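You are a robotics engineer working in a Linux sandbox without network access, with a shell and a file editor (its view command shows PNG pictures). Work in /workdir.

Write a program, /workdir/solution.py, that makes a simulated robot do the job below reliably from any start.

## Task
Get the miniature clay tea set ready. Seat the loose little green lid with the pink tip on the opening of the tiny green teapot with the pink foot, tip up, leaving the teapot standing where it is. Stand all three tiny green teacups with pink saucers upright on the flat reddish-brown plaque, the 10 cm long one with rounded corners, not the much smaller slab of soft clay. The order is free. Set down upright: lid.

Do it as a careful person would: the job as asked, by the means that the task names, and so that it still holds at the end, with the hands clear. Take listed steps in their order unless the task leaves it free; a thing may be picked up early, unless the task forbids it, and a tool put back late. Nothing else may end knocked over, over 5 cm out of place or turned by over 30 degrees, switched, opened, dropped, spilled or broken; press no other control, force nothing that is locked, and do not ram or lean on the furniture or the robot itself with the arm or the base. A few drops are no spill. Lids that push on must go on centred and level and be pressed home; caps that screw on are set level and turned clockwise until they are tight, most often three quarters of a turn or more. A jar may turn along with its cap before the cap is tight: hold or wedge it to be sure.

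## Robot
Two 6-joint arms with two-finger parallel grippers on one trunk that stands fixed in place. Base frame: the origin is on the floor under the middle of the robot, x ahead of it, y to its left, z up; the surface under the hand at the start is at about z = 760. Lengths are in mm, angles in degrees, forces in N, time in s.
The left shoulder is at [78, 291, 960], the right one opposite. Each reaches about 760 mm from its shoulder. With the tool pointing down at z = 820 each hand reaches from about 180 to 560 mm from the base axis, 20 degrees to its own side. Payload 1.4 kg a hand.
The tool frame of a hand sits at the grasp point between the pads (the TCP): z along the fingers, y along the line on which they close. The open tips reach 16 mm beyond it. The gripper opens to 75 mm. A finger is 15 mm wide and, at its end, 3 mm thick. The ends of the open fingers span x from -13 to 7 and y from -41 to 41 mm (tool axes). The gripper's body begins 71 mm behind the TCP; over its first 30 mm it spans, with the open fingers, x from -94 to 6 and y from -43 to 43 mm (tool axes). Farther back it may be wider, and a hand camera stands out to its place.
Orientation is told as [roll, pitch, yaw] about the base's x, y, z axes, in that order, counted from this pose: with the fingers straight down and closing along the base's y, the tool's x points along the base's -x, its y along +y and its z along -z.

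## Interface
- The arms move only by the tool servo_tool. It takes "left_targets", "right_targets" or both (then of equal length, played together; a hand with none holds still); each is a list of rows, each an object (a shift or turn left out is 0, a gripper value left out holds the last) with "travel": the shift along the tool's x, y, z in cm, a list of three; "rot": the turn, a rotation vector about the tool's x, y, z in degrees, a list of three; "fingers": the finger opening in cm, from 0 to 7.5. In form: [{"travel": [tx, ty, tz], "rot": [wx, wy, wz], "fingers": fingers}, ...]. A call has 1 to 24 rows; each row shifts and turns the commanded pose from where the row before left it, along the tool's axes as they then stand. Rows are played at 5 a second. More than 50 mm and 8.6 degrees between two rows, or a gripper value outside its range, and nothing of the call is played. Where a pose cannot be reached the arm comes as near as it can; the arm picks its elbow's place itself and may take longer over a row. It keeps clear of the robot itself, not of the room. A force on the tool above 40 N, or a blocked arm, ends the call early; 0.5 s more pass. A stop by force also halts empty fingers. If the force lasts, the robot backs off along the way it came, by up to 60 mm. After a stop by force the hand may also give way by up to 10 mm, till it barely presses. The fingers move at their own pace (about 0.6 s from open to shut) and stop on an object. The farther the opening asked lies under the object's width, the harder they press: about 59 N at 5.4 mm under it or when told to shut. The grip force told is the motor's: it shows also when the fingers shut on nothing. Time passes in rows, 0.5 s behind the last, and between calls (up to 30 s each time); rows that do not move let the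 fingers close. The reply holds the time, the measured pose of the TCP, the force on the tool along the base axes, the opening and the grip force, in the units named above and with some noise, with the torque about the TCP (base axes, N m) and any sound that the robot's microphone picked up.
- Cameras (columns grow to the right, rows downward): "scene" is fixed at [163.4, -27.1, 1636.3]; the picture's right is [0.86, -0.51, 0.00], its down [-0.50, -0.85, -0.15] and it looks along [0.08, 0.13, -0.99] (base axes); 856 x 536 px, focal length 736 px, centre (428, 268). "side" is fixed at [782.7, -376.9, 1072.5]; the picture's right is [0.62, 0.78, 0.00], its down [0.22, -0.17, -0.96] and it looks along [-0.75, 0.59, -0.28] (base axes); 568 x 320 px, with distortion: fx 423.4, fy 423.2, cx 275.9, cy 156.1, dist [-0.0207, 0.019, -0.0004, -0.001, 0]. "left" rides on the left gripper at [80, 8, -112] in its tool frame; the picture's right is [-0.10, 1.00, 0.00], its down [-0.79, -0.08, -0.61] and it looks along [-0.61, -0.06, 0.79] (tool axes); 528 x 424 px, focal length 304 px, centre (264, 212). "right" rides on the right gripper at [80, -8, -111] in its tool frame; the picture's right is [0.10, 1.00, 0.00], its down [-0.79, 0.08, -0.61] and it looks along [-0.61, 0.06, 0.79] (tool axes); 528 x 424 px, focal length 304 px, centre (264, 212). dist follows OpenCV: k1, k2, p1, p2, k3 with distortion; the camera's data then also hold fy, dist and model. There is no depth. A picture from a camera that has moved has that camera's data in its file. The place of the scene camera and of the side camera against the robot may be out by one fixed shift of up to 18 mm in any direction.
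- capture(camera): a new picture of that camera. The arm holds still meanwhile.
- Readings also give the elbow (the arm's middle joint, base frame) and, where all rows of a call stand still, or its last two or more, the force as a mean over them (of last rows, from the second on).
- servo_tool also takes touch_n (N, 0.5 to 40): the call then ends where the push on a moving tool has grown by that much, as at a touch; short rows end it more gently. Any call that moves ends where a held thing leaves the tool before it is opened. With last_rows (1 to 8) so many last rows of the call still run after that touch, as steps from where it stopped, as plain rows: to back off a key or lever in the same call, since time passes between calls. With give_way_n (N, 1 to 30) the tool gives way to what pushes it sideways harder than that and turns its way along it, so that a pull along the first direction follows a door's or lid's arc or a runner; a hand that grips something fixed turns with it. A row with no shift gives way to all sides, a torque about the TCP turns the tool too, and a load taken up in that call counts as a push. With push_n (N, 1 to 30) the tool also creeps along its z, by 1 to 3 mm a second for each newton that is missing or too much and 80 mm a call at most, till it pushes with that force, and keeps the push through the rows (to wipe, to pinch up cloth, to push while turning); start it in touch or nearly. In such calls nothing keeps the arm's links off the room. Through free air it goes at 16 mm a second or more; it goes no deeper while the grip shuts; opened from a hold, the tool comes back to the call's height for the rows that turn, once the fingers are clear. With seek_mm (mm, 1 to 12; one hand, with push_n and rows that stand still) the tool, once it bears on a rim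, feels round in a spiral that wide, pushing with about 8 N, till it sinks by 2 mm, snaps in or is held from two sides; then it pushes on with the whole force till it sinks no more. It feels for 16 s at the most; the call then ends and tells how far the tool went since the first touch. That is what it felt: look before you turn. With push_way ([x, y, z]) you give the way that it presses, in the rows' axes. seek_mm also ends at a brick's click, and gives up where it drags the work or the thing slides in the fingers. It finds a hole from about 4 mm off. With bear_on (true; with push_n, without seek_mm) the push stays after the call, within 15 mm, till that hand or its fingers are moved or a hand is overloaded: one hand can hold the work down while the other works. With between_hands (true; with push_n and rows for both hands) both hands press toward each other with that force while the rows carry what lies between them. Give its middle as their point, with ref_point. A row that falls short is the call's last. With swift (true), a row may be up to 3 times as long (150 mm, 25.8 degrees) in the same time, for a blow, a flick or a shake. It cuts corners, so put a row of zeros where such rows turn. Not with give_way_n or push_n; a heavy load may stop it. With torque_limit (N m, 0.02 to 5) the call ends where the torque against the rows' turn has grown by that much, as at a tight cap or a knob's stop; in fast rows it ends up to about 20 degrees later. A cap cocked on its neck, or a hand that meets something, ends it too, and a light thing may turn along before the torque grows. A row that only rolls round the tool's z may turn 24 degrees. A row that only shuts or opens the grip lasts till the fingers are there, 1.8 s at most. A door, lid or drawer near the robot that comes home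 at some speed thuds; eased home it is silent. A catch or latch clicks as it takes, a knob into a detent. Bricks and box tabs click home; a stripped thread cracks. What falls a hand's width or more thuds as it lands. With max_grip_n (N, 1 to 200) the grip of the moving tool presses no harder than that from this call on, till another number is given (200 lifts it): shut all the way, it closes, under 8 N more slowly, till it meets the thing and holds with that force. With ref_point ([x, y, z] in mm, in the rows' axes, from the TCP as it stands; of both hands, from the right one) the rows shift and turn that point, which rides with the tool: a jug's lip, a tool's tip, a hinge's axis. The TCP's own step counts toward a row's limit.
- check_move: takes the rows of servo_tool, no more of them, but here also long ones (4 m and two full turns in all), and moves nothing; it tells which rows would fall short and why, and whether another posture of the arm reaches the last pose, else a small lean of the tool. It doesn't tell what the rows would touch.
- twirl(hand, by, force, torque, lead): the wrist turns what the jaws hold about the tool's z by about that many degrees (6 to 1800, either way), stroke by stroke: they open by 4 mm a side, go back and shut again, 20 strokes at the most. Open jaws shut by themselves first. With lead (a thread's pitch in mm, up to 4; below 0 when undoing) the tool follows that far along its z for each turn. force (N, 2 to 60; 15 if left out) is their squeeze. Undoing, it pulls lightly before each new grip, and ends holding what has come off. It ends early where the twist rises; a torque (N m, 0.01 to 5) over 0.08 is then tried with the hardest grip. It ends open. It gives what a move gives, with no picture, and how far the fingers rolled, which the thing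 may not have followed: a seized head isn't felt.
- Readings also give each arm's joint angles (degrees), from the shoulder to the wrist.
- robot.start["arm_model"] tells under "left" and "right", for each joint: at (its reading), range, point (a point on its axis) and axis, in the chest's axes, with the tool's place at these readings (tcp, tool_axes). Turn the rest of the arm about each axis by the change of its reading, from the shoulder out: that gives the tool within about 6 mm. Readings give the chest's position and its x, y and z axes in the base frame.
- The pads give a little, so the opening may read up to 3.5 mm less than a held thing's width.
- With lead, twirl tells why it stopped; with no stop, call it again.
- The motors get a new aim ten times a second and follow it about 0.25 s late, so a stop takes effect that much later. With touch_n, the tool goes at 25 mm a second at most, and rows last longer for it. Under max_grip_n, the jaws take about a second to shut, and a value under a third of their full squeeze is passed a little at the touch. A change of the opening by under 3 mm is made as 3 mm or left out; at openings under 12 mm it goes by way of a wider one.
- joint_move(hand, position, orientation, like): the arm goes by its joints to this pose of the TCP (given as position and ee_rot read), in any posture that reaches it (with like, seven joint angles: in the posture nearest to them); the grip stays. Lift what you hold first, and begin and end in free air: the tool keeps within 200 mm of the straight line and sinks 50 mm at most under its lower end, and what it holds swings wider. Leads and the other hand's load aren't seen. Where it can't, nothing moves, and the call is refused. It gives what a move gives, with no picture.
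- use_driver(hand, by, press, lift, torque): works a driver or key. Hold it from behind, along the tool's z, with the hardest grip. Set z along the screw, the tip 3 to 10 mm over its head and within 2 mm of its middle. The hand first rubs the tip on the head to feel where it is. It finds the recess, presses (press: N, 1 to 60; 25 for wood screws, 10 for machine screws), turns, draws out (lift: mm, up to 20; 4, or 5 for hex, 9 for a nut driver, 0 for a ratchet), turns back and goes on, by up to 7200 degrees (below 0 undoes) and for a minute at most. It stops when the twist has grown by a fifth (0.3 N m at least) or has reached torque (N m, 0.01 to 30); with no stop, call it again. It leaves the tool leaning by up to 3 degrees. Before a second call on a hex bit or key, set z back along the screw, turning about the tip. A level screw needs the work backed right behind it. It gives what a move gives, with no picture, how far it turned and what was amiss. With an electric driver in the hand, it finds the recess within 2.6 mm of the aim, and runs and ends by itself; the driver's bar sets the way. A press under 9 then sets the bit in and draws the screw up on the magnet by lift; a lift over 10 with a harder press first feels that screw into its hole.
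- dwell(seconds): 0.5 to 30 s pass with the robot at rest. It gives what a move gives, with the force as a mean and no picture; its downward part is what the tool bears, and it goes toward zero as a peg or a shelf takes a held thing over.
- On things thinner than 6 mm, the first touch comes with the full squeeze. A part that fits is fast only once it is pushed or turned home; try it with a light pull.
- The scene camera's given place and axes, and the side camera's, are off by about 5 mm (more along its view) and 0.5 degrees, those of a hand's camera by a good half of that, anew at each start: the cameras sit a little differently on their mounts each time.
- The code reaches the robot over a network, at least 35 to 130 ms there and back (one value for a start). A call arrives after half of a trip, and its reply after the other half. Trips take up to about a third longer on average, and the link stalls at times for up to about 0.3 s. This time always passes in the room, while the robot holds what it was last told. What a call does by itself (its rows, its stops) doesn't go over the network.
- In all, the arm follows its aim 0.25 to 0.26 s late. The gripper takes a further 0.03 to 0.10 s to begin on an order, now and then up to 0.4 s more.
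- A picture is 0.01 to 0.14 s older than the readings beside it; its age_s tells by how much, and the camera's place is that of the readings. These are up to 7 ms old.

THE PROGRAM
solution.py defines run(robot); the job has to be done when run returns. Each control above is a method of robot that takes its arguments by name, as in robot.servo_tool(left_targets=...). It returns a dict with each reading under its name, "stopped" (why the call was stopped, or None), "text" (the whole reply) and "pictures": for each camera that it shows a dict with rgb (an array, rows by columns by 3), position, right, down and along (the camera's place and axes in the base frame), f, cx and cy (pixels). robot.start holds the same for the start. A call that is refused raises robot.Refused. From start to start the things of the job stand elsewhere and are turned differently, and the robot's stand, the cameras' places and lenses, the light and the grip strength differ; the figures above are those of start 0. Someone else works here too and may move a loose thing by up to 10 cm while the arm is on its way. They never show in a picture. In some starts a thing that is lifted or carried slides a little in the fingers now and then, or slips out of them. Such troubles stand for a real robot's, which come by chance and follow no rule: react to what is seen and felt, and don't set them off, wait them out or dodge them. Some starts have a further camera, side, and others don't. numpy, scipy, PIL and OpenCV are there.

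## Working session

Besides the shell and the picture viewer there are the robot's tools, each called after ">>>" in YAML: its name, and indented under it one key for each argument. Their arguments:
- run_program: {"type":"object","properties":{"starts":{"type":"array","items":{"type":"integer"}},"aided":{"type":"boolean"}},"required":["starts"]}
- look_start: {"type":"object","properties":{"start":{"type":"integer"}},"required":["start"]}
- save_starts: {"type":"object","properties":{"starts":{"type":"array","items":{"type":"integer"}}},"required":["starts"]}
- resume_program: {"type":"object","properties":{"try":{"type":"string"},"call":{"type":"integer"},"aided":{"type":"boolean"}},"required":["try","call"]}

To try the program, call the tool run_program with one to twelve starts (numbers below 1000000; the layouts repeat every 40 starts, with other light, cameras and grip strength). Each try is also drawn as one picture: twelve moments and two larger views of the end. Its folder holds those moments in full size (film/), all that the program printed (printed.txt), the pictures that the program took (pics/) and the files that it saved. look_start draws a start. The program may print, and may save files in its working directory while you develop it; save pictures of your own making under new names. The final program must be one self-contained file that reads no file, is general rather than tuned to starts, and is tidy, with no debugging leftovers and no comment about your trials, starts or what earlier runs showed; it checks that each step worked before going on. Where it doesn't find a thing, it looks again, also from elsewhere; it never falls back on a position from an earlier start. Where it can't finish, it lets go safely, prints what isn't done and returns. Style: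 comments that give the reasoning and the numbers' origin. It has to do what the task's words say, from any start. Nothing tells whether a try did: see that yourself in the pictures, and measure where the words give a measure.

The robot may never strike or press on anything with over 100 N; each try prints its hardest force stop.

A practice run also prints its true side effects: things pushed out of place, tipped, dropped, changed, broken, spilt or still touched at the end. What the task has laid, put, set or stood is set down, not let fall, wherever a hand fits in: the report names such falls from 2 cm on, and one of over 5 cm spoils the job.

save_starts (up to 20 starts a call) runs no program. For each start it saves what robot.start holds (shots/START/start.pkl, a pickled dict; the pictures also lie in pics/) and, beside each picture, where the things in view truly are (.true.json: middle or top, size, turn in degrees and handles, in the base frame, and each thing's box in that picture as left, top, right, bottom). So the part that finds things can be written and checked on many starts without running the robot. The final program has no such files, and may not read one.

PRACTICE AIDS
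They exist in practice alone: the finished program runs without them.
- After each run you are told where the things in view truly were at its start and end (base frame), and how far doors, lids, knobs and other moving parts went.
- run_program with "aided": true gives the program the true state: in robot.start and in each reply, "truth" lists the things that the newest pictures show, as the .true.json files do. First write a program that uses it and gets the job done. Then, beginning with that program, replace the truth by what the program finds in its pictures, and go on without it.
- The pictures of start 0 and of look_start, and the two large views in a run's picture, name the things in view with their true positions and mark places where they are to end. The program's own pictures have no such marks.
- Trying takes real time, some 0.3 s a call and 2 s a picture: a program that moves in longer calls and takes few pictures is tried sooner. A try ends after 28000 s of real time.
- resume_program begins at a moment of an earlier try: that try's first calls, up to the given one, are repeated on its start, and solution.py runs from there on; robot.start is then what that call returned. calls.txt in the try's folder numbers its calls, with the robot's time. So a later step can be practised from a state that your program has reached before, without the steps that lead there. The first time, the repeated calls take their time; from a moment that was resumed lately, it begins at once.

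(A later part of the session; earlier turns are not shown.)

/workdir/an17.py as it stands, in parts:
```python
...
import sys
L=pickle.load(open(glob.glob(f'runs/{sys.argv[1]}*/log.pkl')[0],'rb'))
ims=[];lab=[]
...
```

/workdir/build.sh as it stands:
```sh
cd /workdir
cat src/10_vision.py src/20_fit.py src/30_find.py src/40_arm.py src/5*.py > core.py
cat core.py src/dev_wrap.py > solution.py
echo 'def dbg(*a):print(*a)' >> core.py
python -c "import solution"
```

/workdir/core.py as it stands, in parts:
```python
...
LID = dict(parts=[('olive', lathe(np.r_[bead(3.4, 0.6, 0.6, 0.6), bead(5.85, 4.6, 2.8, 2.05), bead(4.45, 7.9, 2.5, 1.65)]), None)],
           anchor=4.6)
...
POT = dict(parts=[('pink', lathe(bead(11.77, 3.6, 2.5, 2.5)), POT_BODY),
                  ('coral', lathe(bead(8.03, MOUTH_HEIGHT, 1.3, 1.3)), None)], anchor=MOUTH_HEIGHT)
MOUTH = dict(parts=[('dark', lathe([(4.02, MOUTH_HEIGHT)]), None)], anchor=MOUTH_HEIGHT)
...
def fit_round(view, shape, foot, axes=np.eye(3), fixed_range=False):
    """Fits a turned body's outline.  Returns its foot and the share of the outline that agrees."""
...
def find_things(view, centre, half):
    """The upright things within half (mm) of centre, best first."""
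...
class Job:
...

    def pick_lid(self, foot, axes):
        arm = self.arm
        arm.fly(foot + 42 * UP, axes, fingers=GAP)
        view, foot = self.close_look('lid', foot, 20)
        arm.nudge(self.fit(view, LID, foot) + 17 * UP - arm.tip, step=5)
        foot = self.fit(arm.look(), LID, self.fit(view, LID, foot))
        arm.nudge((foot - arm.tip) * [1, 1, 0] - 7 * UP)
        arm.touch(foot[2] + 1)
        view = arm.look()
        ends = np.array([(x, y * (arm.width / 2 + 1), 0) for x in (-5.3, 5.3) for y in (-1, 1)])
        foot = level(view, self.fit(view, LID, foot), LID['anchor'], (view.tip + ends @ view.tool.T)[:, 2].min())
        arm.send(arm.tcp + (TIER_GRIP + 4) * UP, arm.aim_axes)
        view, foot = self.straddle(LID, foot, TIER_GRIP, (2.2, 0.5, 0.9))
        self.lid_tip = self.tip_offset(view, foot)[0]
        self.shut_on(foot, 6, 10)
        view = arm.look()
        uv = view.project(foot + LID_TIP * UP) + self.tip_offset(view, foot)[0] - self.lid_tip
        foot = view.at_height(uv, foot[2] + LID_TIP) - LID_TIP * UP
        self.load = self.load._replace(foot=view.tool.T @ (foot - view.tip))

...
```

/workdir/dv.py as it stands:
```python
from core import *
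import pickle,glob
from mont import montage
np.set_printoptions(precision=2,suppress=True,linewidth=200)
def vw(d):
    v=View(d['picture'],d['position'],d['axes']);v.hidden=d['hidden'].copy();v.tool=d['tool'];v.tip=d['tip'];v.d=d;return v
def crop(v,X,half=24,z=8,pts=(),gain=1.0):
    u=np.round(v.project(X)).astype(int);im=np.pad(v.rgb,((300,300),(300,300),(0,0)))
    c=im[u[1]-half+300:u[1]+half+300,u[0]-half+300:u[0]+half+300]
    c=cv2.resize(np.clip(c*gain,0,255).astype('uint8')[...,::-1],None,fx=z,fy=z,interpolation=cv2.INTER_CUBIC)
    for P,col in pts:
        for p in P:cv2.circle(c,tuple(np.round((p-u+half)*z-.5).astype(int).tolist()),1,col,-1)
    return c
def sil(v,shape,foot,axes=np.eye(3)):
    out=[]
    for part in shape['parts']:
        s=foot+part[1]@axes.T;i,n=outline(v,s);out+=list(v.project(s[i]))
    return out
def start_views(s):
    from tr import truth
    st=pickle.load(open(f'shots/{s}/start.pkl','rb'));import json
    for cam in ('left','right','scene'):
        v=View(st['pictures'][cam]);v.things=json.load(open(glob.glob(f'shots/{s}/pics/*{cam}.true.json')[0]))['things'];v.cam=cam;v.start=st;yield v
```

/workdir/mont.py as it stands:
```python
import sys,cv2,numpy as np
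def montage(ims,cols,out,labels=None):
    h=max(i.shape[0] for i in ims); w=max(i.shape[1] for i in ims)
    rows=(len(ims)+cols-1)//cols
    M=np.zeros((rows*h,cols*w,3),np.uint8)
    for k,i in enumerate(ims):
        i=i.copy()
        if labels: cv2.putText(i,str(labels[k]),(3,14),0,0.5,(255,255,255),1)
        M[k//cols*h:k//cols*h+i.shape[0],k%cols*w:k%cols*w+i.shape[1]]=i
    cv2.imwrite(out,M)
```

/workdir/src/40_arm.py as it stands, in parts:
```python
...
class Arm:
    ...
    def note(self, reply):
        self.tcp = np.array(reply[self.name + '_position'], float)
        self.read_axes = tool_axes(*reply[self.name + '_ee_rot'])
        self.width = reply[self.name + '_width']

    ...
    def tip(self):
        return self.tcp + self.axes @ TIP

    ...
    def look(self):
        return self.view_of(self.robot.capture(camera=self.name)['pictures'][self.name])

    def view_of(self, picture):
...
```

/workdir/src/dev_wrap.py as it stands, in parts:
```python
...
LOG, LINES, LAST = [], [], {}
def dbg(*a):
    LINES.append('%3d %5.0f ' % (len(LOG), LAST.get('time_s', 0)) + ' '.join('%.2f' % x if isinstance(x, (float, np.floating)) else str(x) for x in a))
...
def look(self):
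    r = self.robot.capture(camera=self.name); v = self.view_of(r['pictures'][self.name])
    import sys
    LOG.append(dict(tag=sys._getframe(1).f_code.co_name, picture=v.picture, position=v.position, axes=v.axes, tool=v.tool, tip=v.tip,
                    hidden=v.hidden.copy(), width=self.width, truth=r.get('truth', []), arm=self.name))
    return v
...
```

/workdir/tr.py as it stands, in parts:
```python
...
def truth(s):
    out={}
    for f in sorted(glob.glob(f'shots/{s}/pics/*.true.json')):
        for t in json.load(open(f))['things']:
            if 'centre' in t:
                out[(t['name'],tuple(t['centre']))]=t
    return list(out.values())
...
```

View /workdir/v/a.png

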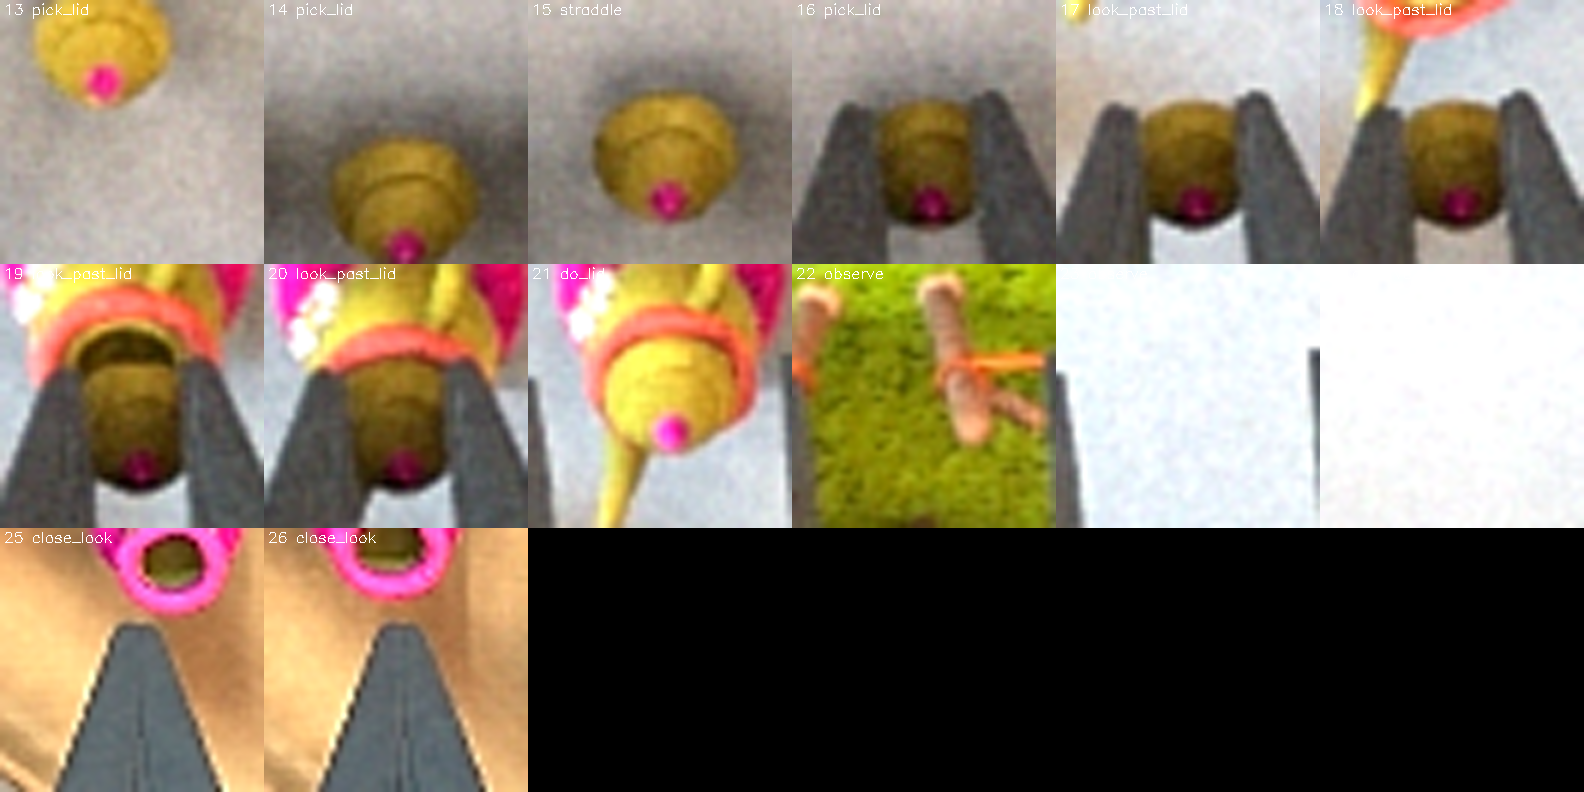

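```bash
cd /workdir && python - <<'E'
p='src/40_arm.py';s=open(p).read()
s=s.replace('''        return self.view_of(self.robot.capture(camera=self.name)['pictures'][self.name])
''','''        reply = self.robot.capture(camera=self.name)
        if self.name + '_position' in reply:
            self.note(reply)
        return self.view_of(reply['pictures'][self.name])
''')
open(p,'w').write(s)
p='src/dev_wrap.py';s=open(p).read()
s=s.replace("v = self.view_of(r['pictures'][self.name])\n","LAST.setdefault('keys', dbg(list(r)) if 'keys' not in LAST else 0)\n    if self.name + '_position' in r: self.note(r)\n    v = self.view_of(r['pictures'][self.name])\n")
open(p,'w').write(s)
E
sh build.sh
cat > res.py <<'E'
"""Outcome of aided runs from the logged truth."""
import pickle,glob,sys,numpy as np
for f in sorted(glob.glob(f'runs/{sys.argv[1]}*/dbg.txt')):
    L=open(f).read().splitlines();n=sum('stroke' in l for l in L)
    print(f.split('/')[1],'strokes',n,[l[l.index('shut')+5:] for l in L if 'shut' in l],'|',' ; '.join(' '.join(l.split()) for l in L if any(k in l for k in('SETBACK','STOP','sound'))) [:400])
E
```

```text
(no output)
```

>>> run_program:
  starts: [40,41,42,43,44,45,46,47]
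  aided: true

```text
start 40: the program ran to its end; ended at 395 s after 332 calls; force stops 2, the hardest at 59 N; side effects: none; picture: runs/017_start40/film.png
truly, at the start (base frame, mm): clay teapot lid middle [258.0, 226.0, 766.0], turned 67.0 degrees; clay teapot middle [381.0, 160.0, 771.0], turned -77.0 degrees; clay teacup with pressed-on saucer middle [420.0, -43.0, 770.0], turned 47.0 degrees; clay base plaque top [280.0, 50.0, 766.0], turned -90.0 degrees; clay teacup with pressed-on saucer middle [415.0, -86.0, 769.0], turned -128.0 degrees; clay teacup with pressed-on saucer middle [368.0, -68.0, 765.0], turned 169.0 degrees; clay base plaque middle [280.0, 50.0, 763.0], turned -90.0 degrees; orange clay figurine middle [412.0, 67.0, 779.0], turned -90.0 degrees; small wooden tray middle [415.0, -85.0, 764.0], turned -90.0 degrees; clay plate middle [407.0, -218.0, 769.0], turned -90.0 degrees; clay ox middle [439.0, 73.0, 787.0], turned -90.0 degrees; clay cooking stove middle [443.0, -212.0, 774.0], turned -82.0 degrees; clay plate middle [407.0, -252.0, 769.0], turned -90.0 degrees; clay watermelon half middle [483.0, 74.0, 800.0], turned -90.0 degrees; clay watermelon half middle [480.0, 64.0, 800.0], turned -90.0 degrees; clay watermelon middle [484.0, 52.0, 804.0], turned -90.0 degrees
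truly, at the end (base frame, mm): clay teapot lid middle [263.0, 223.0, 766.0], turned 78.0 degrees; clay teapot middle [381.0, 160.0, 771.0], turned -77.0 degrees; clay teacup with pressed-on saucer middle [275.0, 27.0, 772.0], turned 87.0 degrees; clay base plaque top [280.0, 50.0, 766.0], turned -90.0 degrees; clay teacup with pressed-on saucer middle [415.0, -84.0, 769.0], turned -126.0 degrees; clay teacup with pressed-on saucer middle [367.0, -69.0, 765.0], turned 169.0 degrees; clay plum middle [409.0, -360.0, 773.0], turned -40.0 degrees; clay lemon middle [409.0, -326.0, 773.0], turned -90.0 degrees; clay flatbread middle [409.0, -290.0, 769.0], turned -90.0 degrees; clay pail middle [451.0, -372.0, 777.0], turned -90.0 degrees; clay cooking pot middle [449.0, -336.0, 774.0], turned -90.0 degrees; clay water pitcher middle [453.0, -302.0, 776.0], turned -90.0 degrees; clay plate middle [407.0, -252.0, 769.0], turned -90.0 degrees; clay griddle middle [447.0, -260.0, 770.0], turned -110.0 degrees; display board middle [465.0, -290.0, 764.0], turned -90.0 degrees; clay plate middle [407.0, -218.0, 769.0], turned -90.0 degrees
lid False cups False
68 pictures; SETBACK stopped in row 1 (left hand): the force on the tool ; SETBACK stopped in row 1 (left hand): the force on the tool ; SETBACK the plaque is no longer there; SETBACK the arm fell short; SETBACK the plaque is no longer there; SETBACK the arm fell short; SETBACK the plaque is no longer there

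start 41: the program ran to its end; ended at 214 s after 192 calls; force stops 0; side effects: none; picture: runs/017_start41/film.png
truly, at the start (base frame, mm): clay teapot lid middle [402.0, 162.0, 766.0], turned -135.0 degrees; clay teapot middle [483.0, 263.0, 771.0], turned 35.0 degrees; clay teacup with pressed-on saucer middle [488.0, -129.0, 770.0], turned -64.0 degrees; clay base plaque top [330.0, 50.0, 766.0], turned -90.0 degrees; clay teacup with pressed-on saucer middle [465.0, -86.0, 769.0], turned -128.0 degrees; clay teacup with pressed-on saucer middle [443.0, -46.0, 769.0], turned -55.0 degrees; clay base plaque middle [330.0, 50.0, 763.0], turned -90.0 degrees; small wooden tray middle [465.0, -85.0, 764.0], turned -90.0 degrees; orange clay figurine middle [462.0, 67.0, 779.0], turned -90.0 degrees; clay plate middle [457.0, -218.0, 769.0], turned -90.0 degrees; clay ox middle [489.0, 73.0, 787.0], turned -90.0 degrees; clay cooking stove middle [493.0, -212.0, 774.0], turned -82.0 degrees; clay plate middle [457.0, -252.0, 769.0], turned -90.0 degrees; clay watermelon middle [534.0, 52.0, 804.0], turned -90.0 degrees; clay watermelon half middle [530.0, 64.0, 800.0], turned -90.0 degrees; clay watermelon half middle [533.0, 74.0, 800.0], turned -90.0 degrees
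truly, at the end (base frame, mm): clay teapot lid middle [480.0, 263.0, 786.0], turned -101.0 degrees; clay teapot middle [483.0, 264.0, 771.0], turned 35.0 degrees; clay teacup with pressed-on saucer middle [321.0, 26.0, 772.0], turned 39.0 degrees; clay base plaque top [330.0, 50.0, 766.0], turned -90.0 degrees; clay teacup with pressed-on saucer middle [341.0, 51.0, 771.0], turned -114.0 degrees; clay teacup with pressed-on saucer middle [324.0, 75.0, 771.0], turned -105.0 degrees; clay plum middle [459.0, -360.0, 773.0], turned -40.0 degrees; clay flatbread middle [459.0, -290.0, 769.0], turned -90.0 degrees; clay pail middle [501.0, -372.0, 777.0], turned -90.0 degrees; clay cooking pot middle [499.0, -336.0, 774.0], turned -90.0 degrees; clay plate middle [457.0, -252.0, 769.0], turned -90.0 degrees; clay water pitcher middle [503.0, -302.0, 776.0], turned -90.0 degrees; banding wheel plate middle [290.0, -580.0, 814.0], turned to -0.0 degrees (shut 0.0, open 360.0); clay plate middle [457.0, -218.0, 769.0], turned -90.0 degrees; clay griddle middle [497.0, -260.0, 770.0], turned -110.0 degrees; display board middle [515.0, -290.0, 764.0], turned -90.0 degrees
truly, parts that move: banding wheel plate turns from 0 (shut) to 360 (open) degrees: -0 at the start, -0 to -0 on the way, -0 at the end; clay house door turns from 0 (shut) to 100 (open) degrees: 38 at the start, 38 to 38 on the way, 38 at the end
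lid True cups True
50 pictures;

start 42: the program ran to its end; ended at 243 s after 198 calls; force stops 0; side effects: none; picture: runs/017_start42/film.png
truly, at the start (base frame, mm): clay teapot lid middle [265.0, 170.0, 766.0], turned 169.0 degrees; clay teapot middle [465.0, 160.0, 771.0], turned 34.0 degrees; clay teacup with pressed-on saucer middle [463.0, -128.0, 770.0], turned 124.0 degrees; clay base plaque top [330.0, 50.0, 766.0], turned -90.0 degrees; clay teacup with pressed-on saucer middle [465.0, -86.0, 769.0], turned -128.0 degrees; clay teacup with pressed-on saucer middle [485.0, -52.0, 769.0], turned 160.0 degrees; clay plate middle [457.0, -218.0, 769.0], turned -90.0 degrees; clay base plaque middle [330.0, 50.0, 763.0], turned -90.0 degrees; orange clay figurine middle [462.0, 67.0, 779.0], turned -90.0 degrees; small wooden tray middle [465.0, -85.0, 764.0], turned -90.0 degrees; clay plate middle [457.0, -252.0, 769.0], turned -90.0 degrees; clay cooking stove middle [493.0, -212.0, 774.0], turned -82.0 degrees; clay ox middle [489.0, 73.0, 787.0], turned -90.0 degrees; clay flatbread middle [459.0, -290.0, 769.0], turned -90.0 degrees; clay griddle middle [497.0, -260.0, 770.0], turned -110.0 degrees; clay watermelon half middle [533.0, 74.0, 800.0], turned -90.0 degrees
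truly, at the end (base frame, mm): clay teapot lid middle [463.0, 159.0, 786.0], turned -173.0 degrees; clay teapot middle [465.0, 160.0, 771.0], turned 34.0 degrees; clay teacup with pressed-on saucer middle [320.0, 24.0, 772.0], turned -153.0 degrees; clay base plaque top [330.0, 50.0, 766.0], turned -90.0 degrees; clay teacup with pressed-on saucer middle [341.0, 55.0, 771.0], turned -113.0 degrees; clay teacup with pressed-on saucer middle [322.0, 82.0, 771.0], turned -93.0 degrees; clay plum middle [459.0, -360.0, 773.0], turned -40.0 degrees; clay lemon middle [459.0, -326.0, 773.0], turned -90.0 degrees; clay flatbread middle [459.0, -290.0, 769.0], turned -90.0 degrees; clay pail middle [501.0, -372.0, 777.0], turned -90.0 degrees; clay cooking pot middle [499.0, -336.0, 774.0], turned -90.0 degrees; clay plate middle [457.0, -252.0, 769.0], turned -90.0 degrees; clay water pitcher middle [503.0, -302.0, 776.0], turned -90.0 degrees; banding wheel plate middle [290.0, -580.0, 814.0], turned to -0.0 degrees (shut 0.0, open 360.0); clay plate middle [457.0, -218.0, 769.0], turned -90.0 degrees; clay griddle middle [497.0, -260.0, 770.0], turned -110.0 degrees
truly, parts that move: banding wheel plate turns from 0 (shut) to 360 (open) degrees: -0 at the start, -0 to -0 on the way, -0 at the end; clay house door turns from 0 (shut) to 100 (open) degrees: 38 at the start, 38 to 38 on the way, 38 at the end
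lid True cups True
53 pictures; SETBACK the cup is no longer there; SETBACK the outline does not fit (0.29)

start 43: the program ran to its end; ended at 564 s after 450 calls; force stops 0; side effects: none; picture: runs/017_start43/film.png
truly, at the start (base frame, mm): clay teapot lid middle [344.0, 304.0, 766.0], turned -150.0 degrees; clay teapot middle [488.0, 203.0, 771.0], turned 126.0 degrees; clay teacup with pressed-on saucer middle [454.0, -123.0, 770.0], turned 120.0 degrees; clay base plaque top [330.0, 50.0, 766.0], turned -90.0 degrees; clay teacup with pressed-on saucer middle [465.0, -86.0, 769.0], turned -128.0 degrees; clay teacup with pressed-on saucer middle [462.0, -54.0, 769.0], turned -78.0 degrees; clay base plaque middle [330.0, 50.0, 763.0], turned -90.0 degrees; small wooden tray middle [465.0, -85.0, 764.0], turned -90.0 degrees; clay plate middle [457.0, -218.0, 769.0], turned -90.0 degrees; clay plate middle [457.0, -252.0, 769.0], turned -90.0 degrees; clay cooking stove middle [493.0, -212.0, 774.0], turned -82.0 degrees; orange clay figurine middle [462.0, 67.0, 779.0], turned -90.0 degrees; clay flatbread middle [459.0, -290.0, 769.0], turned -90.0 degrees; clay griddle middle [497.0, -260.0, 770.0], turned -110.0 degrees; clay ox middle [489.0, 73.0, 787.0], turned -90.0 degrees; clay watermelon middle [534.0, 52.0, 804.0], turned -90.0 degrees
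truly, at the end (base frame, mm): clay teapot lid middle [345.0, 304.0, 767.0], turned -153.0 degrees; clay teapot middle [487.0, 203.0, 771.0], turned 126.0 degrees; clay teacup with pressed-on saucer middle [453.0, -124.0, 770.0], turned 120.0 degrees; clay base plaque top [330.0, 50.0, 766.0], turned -90.0 degrees; clay teacup with pressed-on saucer middle [472.0, -88.0, 769.0], turned -124.0 degrees; clay teacup with pressed-on saucer middle [463.0, -48.0, 769.0], turned -80.0 degrees; clay plum middle [459.0, -360.0, 773.0], turned -40.0 degrees; clay lemon middle [459.0, -326.0, 773.0], turned -90.0 degrees; clay flatbread middle [459.0, -290.0, 769.0], turned -90.0 degrees; clay pail middle [501.0, -372.0, 777.0], turned -90.0 degrees; clay cooking pot middle [499.0, -336.0, 774.0], turned -90.0 degrees; clay plate middle [457.0, -252.0, 769.0], turned -90.0 degrees; clay water pitcher middle [503.0, -302.0, 776.0], turned -90.0 degrees; banding wheel plate middle [290.0, -580.0, 814.0], turned to -0.0 degrees (shut 0.0, open 360.0); clay plate middle [457.0, -218.0, 769.0], turned -90.0 degrees; clay griddle middle [497.0, -260.0, 770.0], turned -110.0 degrees
truly, parts that move: banding wheel plate turns from 0 (shut) to 360 (open) degrees: -0 at the start, -0 to -0 on the way, -0 at the end; clay house door turns from 0 (shut) to 100 (open) degrees: 38 at the start, 38 to 38 on the way, 38 at the end
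lid False cups False
100 pictures; SETBACK the lid does not go in; SETBACK no lid is to be seen; SETBACK the plaque is no longer there; SETBACK the outline does not fit (0.17); SETBACK the grip is 0.0 mm wide; SETBACK the plaque is no longer there; SETBACK stopped in row 3 (right hand): the held thing left t; SETBACK the plaque is no longer there

start 44: the program ran to its end; ended at 114 s after 101 calls; force stops 0; side effects: none; picture: runs/017_start44/film.png
truly, at the start (base frame, mm): clay teapot lid middle [406.0, 313.0, 766.0], turned -166.0 degrees; clay teapot middle [563.0, 164.0, 771.0], turned -169.0 degrees; clay teacup with pressed-on saucer middle [503.0, -121.0, 770.0], turned -80.0 degrees; clay base plaque top [380.0, 50.0, 766.0], turned -90.0 degrees; clay teacup with pressed-on saucer middle [515.0, -86.0, 769.0], turned -128.0 degrees; clay teacup with pressed-on saucer middle [495.0, -45.0, 769.0], turned 51.0 degrees; clay base plaque middle [380.0, 50.0, 763.0], turned -90.0 degrees; orange clay figurine middle [512.0, 67.0, 779.0], turned -90.0 degrees; clay ox middle [539.0, 73.0, 787.0], turned -90.0 degrees; clay watermelon half middle [583.0, 74.0, 800.0], turned -90.0 degrees; clay watermelon half middle [580.0, 64.0, 800.0], turned -90.0 degrees; blue clay figurine middle [635.0, 234.0, 782.0], turned -90.0 degrees; clay watermelon middle [584.0, 52.0, 804.0], turned -90.0 degrees; clay strawberry middle [598.0, 71.0, 801.0], turned -90.0 degrees; clay doll middle [644.0, 217.0, 784.0], turned -90.0 degrees; clay fruit cart middle [596.0, 61.0, 780.0], turned -90.0 degrees
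truly, at the end (base frame, mm): clay teapot lid middle [410.0, 310.0, 766.0], turned -166.0 degrees; clay teapot middle [563.0, 164.0, 771.0], turned -169.0 degrees; clay teacup with pressed-on saucer middle [503.0, -121.0, 770.0], turned -80.0 degrees; clay base plaque top [380.0, 50.0, 766.0], turned -90.0 degrees; clay teacup with pressed-on saucer middle [515.0, -86.0, 769.0], turned -128.0 degrees; clay teacup with pressed-on saucer middle [495.0, -45.0, 769.0], turned 51.0 degrees; clay plum middle [509.0, -360.0, 773.0], turned -40.0 degrees; clay lemon middle [509.0, -326.0, 773.0], turned -90.0 degrees; banding wheel plate middle [340.0, -580.0, 814.0], turned to -0.0 degrees (shut 0.0, open 360.0); clay flatbread middle [509.0, -290.0, 769.0], turned -90.0 degrees; clay plate middle [507.0, -252.0, 769.0], turned -90.0 degrees; clay cooking pot middle [549.0, -336.0, 774.0], turned -90.0 degrees; clay pail middle [551.0, -372.0, 777.0], turned -90.0 degrees; clay water pitcher middle [553.0, -302.0, 776.0], turned -90.0 degrees; banding wheel middle [340.0, -580.0, 778.0], turned -90.0 degrees; clay plate middle [507.0, -218.0, 769.0], turned -90.0 degrees
truly, parts that move: banding wheel plate turns from 0 (shut) to 360 (open) degrees: -0 at the start, -0 to -0 on the way, -0 at the end; clay house door turns from 0 (shut) to 100 (open) degrees: 38 at the start, 38 to 38 on the way, 38 at the end
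lid False cups False
27 pictures; SETBACK the grip is 10.3 mm wide; SETBACK the outline does not fit (0.16); SETBACK out of reach; SETBACK out of reach; SETBACK out of reach; SETBACK out of reach; SETBACK out of reach; SETBACK out of reach

start 45: the program ran to its end; ended at 279 s after 240 calls; force stops 0; side effects: none; picture: runs/017_start45/film.png
truly, at the start (base frame, mm): clay teapot lid middle [292.0, 144.0, 766.0], turned -147.0 degrees; clay teapot middle [461.0, 197.0, 771.0], turned 175.0 degrees; clay teacup with pressed-on saucer middle [451.0, -129.0, 770.0], turned -77.0 degrees; clay base plaque top [330.0, 50.0, 766.0], turned -90.0 degrees; clay teacup with pressed-on saucer middle [465.0, -86.0, 769.0], turned -128.0 degrees; clay teacup with pressed-on saucer middle [442.0, -44.0, 769.0], turned -7.0 degrees; small wooden tray middle [465.0, -85.0, 764.0], turned -90.0 degrees; clay base plaque middle [330.0, 50.0, 763.0], turned -90.0 degrees; clay plate middle [457.0, -218.0, 769.0], turned -90.0 degrees; clay cooking stove middle [493.0, -212.0, 774.0], turned -82.0 degrees; clay plate middle [457.0, -252.0, 769.0], turned -90.0 degrees; orange clay figurine middle [462.0, 67.0, 779.0], turned -90.0 degrees; clay ox middle [489.0, 74.0, 787.0], turned -90.0 degrees; clay griddle middle [497.0, -260.0, 770.0], turned -110.0 degrees; clay flatbread middle [459.0, -290.0, 769.0], turned -90.0 degrees; clay watermelon middle [534.0, 53.0, 804.0], turned -90.0 degrees
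truly, at the end (base frame, mm): clay teapot lid middle [463.0, 196.0, 786.0], turned -56.0 degrees; clay teapot middle [461.0, 197.0, 771.0], turned 175.0 degrees; clay teacup with pressed-on saucer middle [321.0, 52.0, 772.0], turned 58.0 degrees; clay base plaque top [330.0, 50.0, 766.0], turned -90.0 degrees; clay teacup with pressed-on saucer middle [325.0, 85.0, 771.0], turned -92.0 degrees; clay teacup with pressed-on saucer middle [337.0, 36.0, 771.0], turned 27.0 degrees; clay plum middle [459.0, -360.0, 773.0], turned -40.0 degrees; clay lemon middle [459.0, -326.0, 773.0], turned -90.0 degrees; clay flatbread middle [459.0, -290.0, 769.0], turned -90.0 degrees; clay plate middle [457.0, -252.0, 769.0], turned -90.0 degrees; clay cooking pot middle [499.0, -336.0, 774.0], turned -90.0 degrees; clay pail middle [501.0, -372.0, 777.0], turned -90.0 degrees; clay water pitcher middle [503.0, -302.0, 776.0], turned -90.0 degrees; clay plate middle [457.0, -218.0, 769.0], turned -90.0 degrees; banding wheel plate middle [290.0, -580.0, 814.0], turned to -0.0 degrees (shut 0.0, open 360.0); clay griddle middle [497.0, -260.0, 770.0], turned -110.0 degrees
truly, parts that move: banding wheel plate turns from 0 (shut) to 360 (open) degrees: -0 at the start, -0 to -0 on the way, -0 at the end; clay house door turns from 0 (shut) to 100 (open) degrees: 38 at the start, 38 to 38 on the way, 38 at the end
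lid True cups True
58 pictures; SETBACK the plaque is no longer there

start 46: the program ran to its end; ended at 200 s after 168 calls; force stops 0; side effects: none; picture: runs/017_start46/film.png
truly, at the start (base frame, mm): clay teapot lid middle [382.0, 157.0, 766.0], turned 104.0 degrees; clay teapot middle [516.0, 135.0, 771.0], turned 9.0 degrees; clay teacup with pressed-on saucer middle [465.0, -122.0, 770.0], turned -172.0 degrees; clay base plaque top [330.0, 50.0, 766.0], turned -90.0 degrees; clay teacup with pressed-on saucer middle [465.0, -86.0, 769.0], turned -128.0 degrees; clay teacup with pressed-on saucer middle [455.0, -41.0, 769.0], turned 146.0 degrees; small wooden tray middle [465.0, -85.0, 764.0], turned -90.0 degrees; clay base plaque middle [330.0, 50.0, 763.0], turned -90.0 degrees; clay plate middle [457.0, -218.0, 769.0], turned -90.0 degrees; clay plate middle [457.0, -252.0, 769.0], turned -90.0 degrees; clay cooking stove middle [493.0, -212.0, 774.0], turned -82.0 degrees; orange clay figurine middle [462.0, 67.0, 779.0], turned -90.0 degrees; clay flatbread middle [459.0, -290.0, 769.0], turned -90.0 degrees; clay griddle middle [497.0, -260.0, 770.0], turned -110.0 degrees; clay ox middle [489.0, 73.0, 787.0], turned -90.0 degrees; clay watermelon middle [534.0, 52.0, 804.0], turned -90.0 degrees
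truly, at the end (base frame, mm): clay teapot lid middle [513.0, 135.0, 786.0], turned 57.0 degrees; clay teapot middle [516.0, 135.0, 771.0], turned 9.0 degrees; clay teacup with pressed-on saucer middle [324.0, 79.0, 772.0], turned -97.0 degrees; clay base plaque top [330.0, 50.0, 766.0], turned -90.0 degrees; clay teacup with pressed-on saucer middle [340.0, 50.0, 771.0], turned -128.0 degrees; clay teacup with pressed-on saucer middle [325.0, 26.0, 771.0], turned -155.0 degrees; clay plum middle [459.0, -360.0, 773.0], turned -40.0 degrees; clay lemon middle [459.0, -326.0, 773.0], turned -90.0 degrees; clay flatbread middle [459.0, -290.0, 769.0], turned -90.0 degrees; clay pail middle [501.0, -372.0, 777.0], turned -90.0 degrees; clay cooking pot middle [499.0, -336.0, 774.0], turned -90.0 degrees; clay plate middle [457.0, -252.0, 769.0], turned -90.0 degrees; clay water pitcher middle [503.0, -302.0, 776.0], turned -90.0 degrees; banding wheel plate middle [290.0, -580.0, 814.0], turned to -0.0 degrees (shut 0.0, open 360.0); clay plate middle [457.0, -218.0, 769.0], turned -90.0 degrees; clay griddle middle [497.0, -260.0, 770.0], turned -110.0 degrees
truly, parts that move: clay house door turns from 0 (shut) to 100 (open) degrees: 38 at the start, 38 to 38 on the way, 38 at the end; banding wheel plate turns from 0 (shut) to 360 (open) degrees: -0 at the start, -0 to -0 on the way, -0 at the end
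lid True cups True
48 pictures;

start 47: the program ran to its end; ended at 210 s after 171 calls; force stops 0; side effects: none; picture: runs/017_start47/film.png
truly, at the start (base frame, mm): clay teapot lid middle [303.0, 242.0, 766.0], turned -40.0 degrees; clay teapot middle [482.0, 303.0, 771.0], turned 118.0 degrees; clay teacup with pressed-on saucer middle [462.0, -68.0, 770.0], turned -70.0 degrees; clay base plaque top [330.0, 100.0, 766.0], turned -90.0 degrees; clay teacup with pressed-on saucer middle [465.0, -36.0, 769.0], turned -128.0 degrees; clay teacup with pressed-on saucer middle [462.0, -4.0, 769.0], turned -78.0 degrees; clay base plaque middle [330.0, 100.0, 763.0], turned -90.0 degrees; orange clay figurine middle [462.0, 117.0, 779.0], turned -90.0 degrees; clay ox middle [489.0, 124.0, 787.0], turned -90.0 degrees; small wooden tray middle [465.0, -35.0, 764.0], turned -90.0 degrees; clay watermelon half middle [533.0, 124.0, 800.0], turned -90.0 degrees; clay watermelon half middle [530.0, 114.0, 800.0], turned -90.0 degrees; clay watermelon middle [534.0, 103.0, 804.0], turned -90.0 degrees; clay strawberry middle [548.0, 122.0, 801.0], turned -90.0 degrees; clay plate middle [457.0, -168.0, 769.0], turned -90.0 degrees; clay fruit cart middle [546.0, 111.0, 780.0], turned -90.0 degrees
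truly, at the end (base frame, mm): clay teapot lid middle [483.0, 301.0, 786.0], turned -55.0 degrees; clay teapot middle [482.0, 303.0, 771.0], turned 118.0 degrees; clay teacup with pressed-on saucer middle [321.0, 77.0, 772.0], turned -98.0 degrees; clay base plaque top [330.0, 100.0, 766.0], turned -90.0 degrees; clay teacup with pressed-on saucer middle [337.0, 101.0, 771.0], turned -127.0 degrees; clay teacup with pressed-on saucer middle [323.0, 133.0, 771.0], turned -94.0 degrees; banding wheel plate middle [290.0, -530.0, 814.0], turned to -0.0 degrees (shut 0.0, open 360.0); clay lemon middle [459.0, -276.0, 773.0], turned -90.0 degrees; clay pail middle [501.0, -322.0, 777.0], turned -90.0 degrees; banding wheel middle [290.0, -530.0, 778.0], turned -90.0 degrees; clay flatbread middle [459.0, -240.0, 769.0], turned -90.0 degrees; clay cooking pot middle [499.0, -286.0, 774.0], turned -90.0 degrees; clay water pitcher middle [503.0, -252.0, 776.0], turned -90.0 degrees; clay plate middle [457.0, -202.0, 769.0], turned -90.0 degrees; clay charpai cot middle [557.0, -306.0, 778.0], turned -98.0 degrees; display board middle [515.0, -240.0, 764.0], turned -90.0 degrees
truly, parts that move: banding wheel plate turns from 0 (shut) to 360 (open) degrees: -0 at the start, -0 to -0 on the way, -0 at the end; clay house door turns from 0 (shut) to 100 (open) degrees: 38 at the start, 38 to 38 on the way, 38 at the end
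lid True cups True
44 pictures;
```

```bash
cd /workdir && cut -c1-170 runs/017_start40/dbg.txt | head -60; echo; cut -c1-150 runs/017_start44/dbg.txt | head -24
```

```text
  0     4 ['stopped', 'text', 'taken', 'truth', 'pictures']
  2     6 calibrated right [-0.93  0.9   0.  ] 1.00
  7    20 calibrated left [ 1.78 -2.36  0.  ] 1.00
 10    27 plan 2 1 0.47 0 -45 -15
 12    30 plan 1 1 0.50 4 -60 -30
 14    40 touch -2.25 2.48 8.22
 16    52 straddle [ 2.43 -1.85  1.03] 1.18
 17    57 straddle [ 1.29 -0.97 -0.72] 0.63
 18    57 straddle [ 1.28 -0.96 -0.72] 0.62
 19    57 straddle [ 1.26 -0.94 -0.72] 0.61
 20    57 straddle [ 1.26 -0.92 -0.72] 0.62
 20    59 STOP stopped in row 1 (left hand): the force on the tool passed its limit at 40 N (the readings are from after the stop); the commanded pose is now the measured
 20    59 SETBACK stopped in row 1 (left hand): the force on the tool passed its limit at 40 N (the readings are from after the stop); the commanded pose is now the measu
 20    62 plan 2 1 0.49 4 -60 -30
 22    68 plan 1 1 0.49 4 -60 -15
 24    78 touch -2.65 0.75 6.09
 26    83 straddle [ 0.38  0.5  -0.19] 0.58
 27    83 straddle [ 0.37  0.52 -0.19] 0.58
 28    83 straddle [ 0.39  0.5  -0.2 ] 0.59
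 29    83 straddle [ 0.38  0.51 -0.2 ] 0.58
 30    83 straddle [ 0.36  0.51 -0.2 ] 0.57
 30    85 STOP stopped in row 1 (left hand): the force on the tool passed its limit at 59 N (the readings are from after the stop); the commanded pose is now the measured
 30    85 SETBACK stopped in row 1 (left hand): the force on the tool passed its limit at 59 N (the readings are from after the stop); the commanded pose is now the measu
 31    92 placed 0
 31    92 plan 2 -1 0.53 4 30 60
 32    98 plan 1 -1 10.29 4 30 60
 32    98 cup [419.16 -41.84 760.  ] 40.00
 34   107 touch 3.23 4.23 12.92
 35   123 straddle [ 0.38  0.18 -1.29] -0.04
 36   134 straddle [ 1.75  1.25 -1.31] 0.21
 37   136 straddle [ 1.49  1.03 -1.04] 0.15
 37   139 shut 9.90
 38   143 SETBACK the plaque is no longer there
 38   153 touch -1.19 4.72 11.58
 39   164 placed 0
 39   164 plan 2 -1 0.54 4 30 60
 40   167 plan 1 -1 4.07 0 15 60
 40   167 cup [368.47 -67.4  760.  ] 170.00
 42   177 touch -3.34 2.72 9.92
 42   192 STOP None [ 0.41 -4.5  29.35]
 42   192 SETBACK the arm fell short
 42   196 STOP None [  0.27  -0.96 -32.7 ]
 43   199 placed 0
 43   199 plan 2 -1 0.49 4 30 60
 44   201 plan 1 -1 12.54 4 45 60
 44   201 cup [413.86 -85.17 760.  ] 230.00
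 46   210 touch 1.45 3.39 10.36
 47   217 straddle [0.49 1.84 0.18] 0.96
 47   220 shut 9.60
 48   225 SETBACK the plaque is no longer there
 48   235 touch -0.60 6.62 14.01
 49   247 placed 0
 49   247 plan 2 -1 0.54 4 30 60
 50   249 plan 1 -1 3.37 4 15 60
 50   249 cup [368.37 -68.26 760.  ] 170.00
 52   258 touch -2.93 4.93 10.01
 52   271 STOP None [ 6.33  6.54 26.54]
 52   271 SETBACK the arm fell short
 52   274 STOP None [ -7.31  -5.89 -32.31]
 53   278 placed 0

  0     4 ['stopped', 'text', 'taken', 'truth', 'pictures']
  2     5 calibrated right [0.33 2.9  0.  ] 0.97
  7    19 calibrated left [1.8 2.  0. ] 1.00
 10    26 plan 2 1 1.00 12 0 -15
 12    30 plan 1 1 7.80 16 -15 0
 14    39 touch -0.98 4.32 11.40
 16    45 straddle [-2.22  2.11 -0.76] 1.47
 17    55 straddle [ 3.3  -0.12  1.7 ] 0.73
 18    56 straddle [ 1.55 -0.22  0.29] 0.18
 18    59 shut 10.30
 18    59 SETBACK the grip is 10.3 mm wide
 18    62 plan 2 1 2.25 16 0 -15
 20    69 plan 1 1 7.05 16 15 15
 22    78 touch -1.58 3.85 10.36
 24    82 straddle [-0.74  0.06  0.03] 0.24
 24    84 shut 7.60
 26    91 slide [ 0.19 -0.21] 17.83 7.60
 27    94 slide [ 0.2  -0.38] 19.34 7.60
 27    94 SETBACK the outline does not fit (0.16)
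 27   104 touch -0.37 3.89 9.06
 27   111 SETBACK out of reach
 27   111 SETBACK out of reach
 27   111 SETBACK out of reach
 27   111 SETBACK out of reach
```

View /workdir/runs/017_start40/film.png

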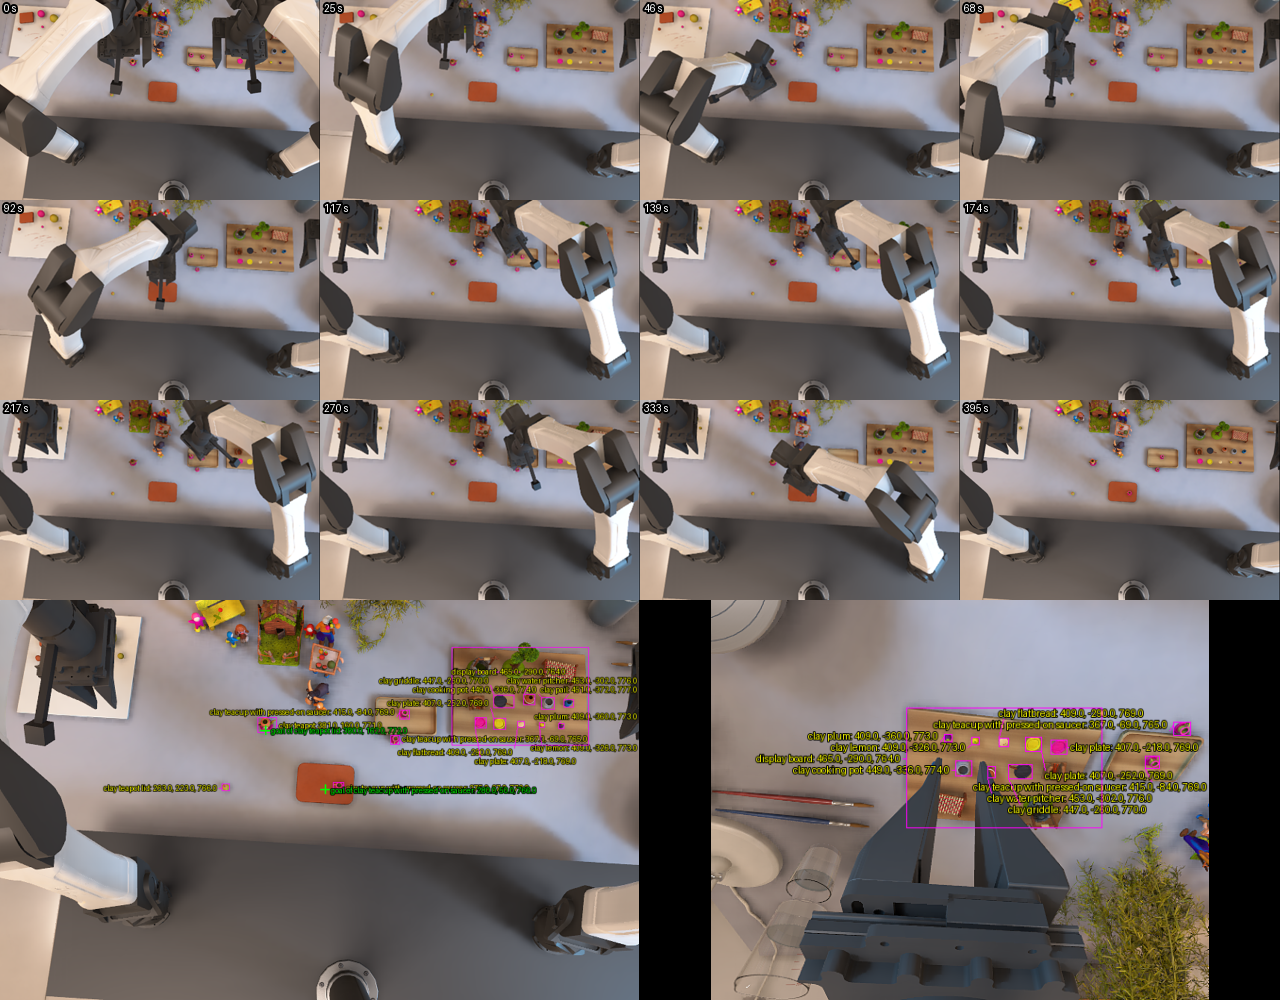

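```bash
cd /workdir && cat > pics.py <<'E'
from dv import *
import sys
# usage: pics.py half  run:idx,idx run:idx ...
half=int(sys.argv[1]);ims=[];lab=[]
for a in sys.argv[2:]:
    r,I=a.split(':');L=pickle.load(open(glob.glob(f'runs/{r[:3]}_start{r[4:]}/log.pkl')[0],'rb'))
    for i in eval('['+I.replace('-',',*range(',0)+']'):
        d=L[i];v=vw(d)
        ims.append(cv2.resize(crop(v,v.tip+[0,0,-5],half,4,gain=1.3),(200,200),interpolation=cv2.INTER_AREA) if half else cv2.resize(v.rgb.clip(0,255).astype('uint8')[...,::-1],(330,265)));lab.append(f"{r[4:]}.{i} {d['tag'][:9]}")
montage(ims,min(len(ims),8 if half else 4),'v/a.png',lab)
E
python pics.py 32 017_40:13,14,15,19,24,29,40,41 017_44:14,17,23,24,25,26 017_42:27,28; grep -n -B1 -A1 -i "limit" runs/017_start40/calls.txt | cut -c1-400 | head; sed -n 30,48p runs/017_start40/calls.txt | cut -c1-200
```

```text
30 33.6 s capture
31 35.5 s servo_tool
32 35.6 s capture
33 36.9 s servo_tool
34 38.7 s servo_tool
35 39.6 s servo_tool
36 40.4 s servo_tool
37 40.6 s capture
38 41.4 s servo_tool
39 42.7 s servo_tool
40 43.7 s servo_tool
41 44.8 s servo_tool
42 45.6 s servo_tool
43 46.5 s servo_tool
44 47.3 s servo_tool
45 48.2 s servo_tool
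46 49.0 s servo_tool
47 49.9 s servo_tool
48 50.7 s servo_tool
```

View /workdir/v/a.png

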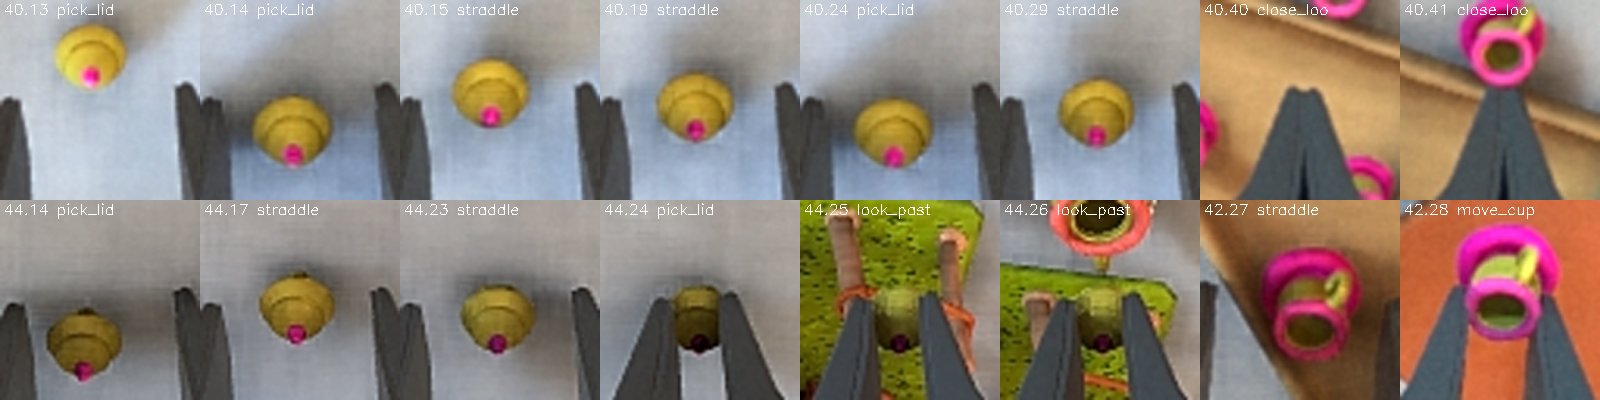

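```bash
cd /workdir && cat > an29.py <<'E'
from dv import *
import sys
for f in sorted(glob.glob(f'runs/{sys.argv[1]}*/log.pkl')):
    L=pickle.load(open(f,'rb'));D=open(f.replace('log.pkl','dbg.txt')).read().splitlines()
    for k,l in enumerate(D):
        if ('shut' in l or 'STOP' in l) and 'straddle' in D[k-1]:
            i=int(l.split()[0])-1;j=i
            while L[j]['tag']=='straddle':j-=1
            if L[j]['tag']!='pick_lid':continue
            o=[]
            for n in(j-2,j-1,j,i):
                v=vw(L[n]);F=[t for t in find_things(v,np.r_[v.tip[:2],760],12) if t.kind=='lid']
                p=F[0].foot if F else v.tip-[0,0,6.8 if n==i else 0]
                p,q=fit_round(v,LID,p);p,q=fit_round(v,LID,p);o.append(p[2])
                if n==j:zt=v.tip[2]-5.3*abs(v.tool[2,0])-13*abs(v.tool[2,1])
            print(f.split('/')[1],i,'tip z',round(v.tip[2]-zt,1),'size-touch',np.array(o)-zt,'tilt',np.degrees(v.tool[2,:2]),' '.join(l.split()[2:4]))
E
python an29.py '01[67]'; sed -n 50,66p runs/017_start40/calls.txt | tr '\n' ';'
python - <<'E'
from dv import *
L=pickle.load(open('runs/017_start44/log.pkl','rb'))
for i in(25,26):
    v=vw(L[i]);p=[t for t in find_things(v,np.array([563,164,760.]),40) if t.kind=='pot'];print(p)
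    p,q=fit_round(v,POT,p[0].foot);print(p,q,fit_round(v,MOUTH,p,fixed_range=True),v.tip)
E
```

```text
016_start57 15 tip z 6.3 size-touch [3.22 2.23 0.36 0.25] tilt [-4.13  0.31] shut 7.80
017_start40 19 tip z 6.1 size-touch [2.49 2.12 0.31 0.75] tilt [-3.95  0.46] STOP stopped
017_start40 29 tip z 6.6 size-touch [3.12 2.1  1.03 0.69] tilt [-3.72  0.17] STOP stopped
017_start41 15 tip z 6.7 size-touch [ 3.14  2.28 -0.86 -0.37] tilt [-3.97  0.16] shut 8.20
017_start42 15 tip z 6.1 size-touch [4.43 3.61 1.48 2.13] tilt [-3.69  0.3 ] shut 7.80
017_start44 17 tip z 7.1 size-touch [  3.85   1.81 -39.49   0.23] tilt [-15.68   0.16] shut 10.30
017_start44 23 tip z 6.8 size-touch [ 3.92  2.22 -0.59  0.37] tilt [-15.68  -0.07] shut 7.60
017_start45 16 tip z 6.3 size-touch [3.69 2.35 0.79 1.28] tilt [-4.28  0.18] shut 7.40
017_start46 19 tip z 7.1 size-touch [ 3.1   2.27 -0.2  -0.73] tilt [-3.78  0.08] shut 7.50
017_start47 15 tip z 7.0 size-touch [5.88 4.89 1.82 2.51] tilt [-4.    0.22] shut 7.50
50 52.4 s servo_tool;51 52.6 s capture;52 53.4 s servo_tool;53 54.3 s servo_tool;54 55.1 s servo_tool;55 56.0 s servo_tool;56 56.8 s servo_tool;57 57.0 s capture;58 57.1 s capture;59 57.3 s capture;60 57.5 s capture;61 59.1 s servo_tool;62 60.8 s servo_tool;63 62.4 s servo_tool;64 63.8 s servo_tool;65 66.4 s servo_tool;66 66.6 s capture;[Thing(kind='pot', score=np.float64(1.160894120259837), foot=array([577., 159., 760.]))]
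[571.92 158.11 767.49] 0.8888888888888888 (array([571.74, 157.93, 767.33]), np.float64(0.875)) [595.7  160.14 811.64]
[Thing(kind='pot', score=np.float64(1.1795102857791655), foot=array([569., 161., 760.]))]
[565.62 159.71 763.62] 0.8902439024390244 (array([565.47, 159.49, 763.46]), np.float64(0.9166666666666666)) [576.59 161.39 798.16]
```

```bash
cd /workdir && cat > solution.py <<'E'
import numpy as np
def run(robot):
    def p(r,t):print(t,r['left_position'],r['left_wrist_force'],r['left_width'],r['left_grip_force'],(r['stopped'] or '')[:30],[x['centre'] for x in r.get('truth',[]) if 'lid' in x['name']])
    p(robot.start,'start');p(robot.servo_tool(left_targets=[{},{}]),'still')
    for w in (1.6,1.3,1.0,0.7,0):
        p(robot.servo_tool(left_targets=[{'fingers':w},{},{}],max_grip_n=20),w)
E
```

```text
(no output)
```

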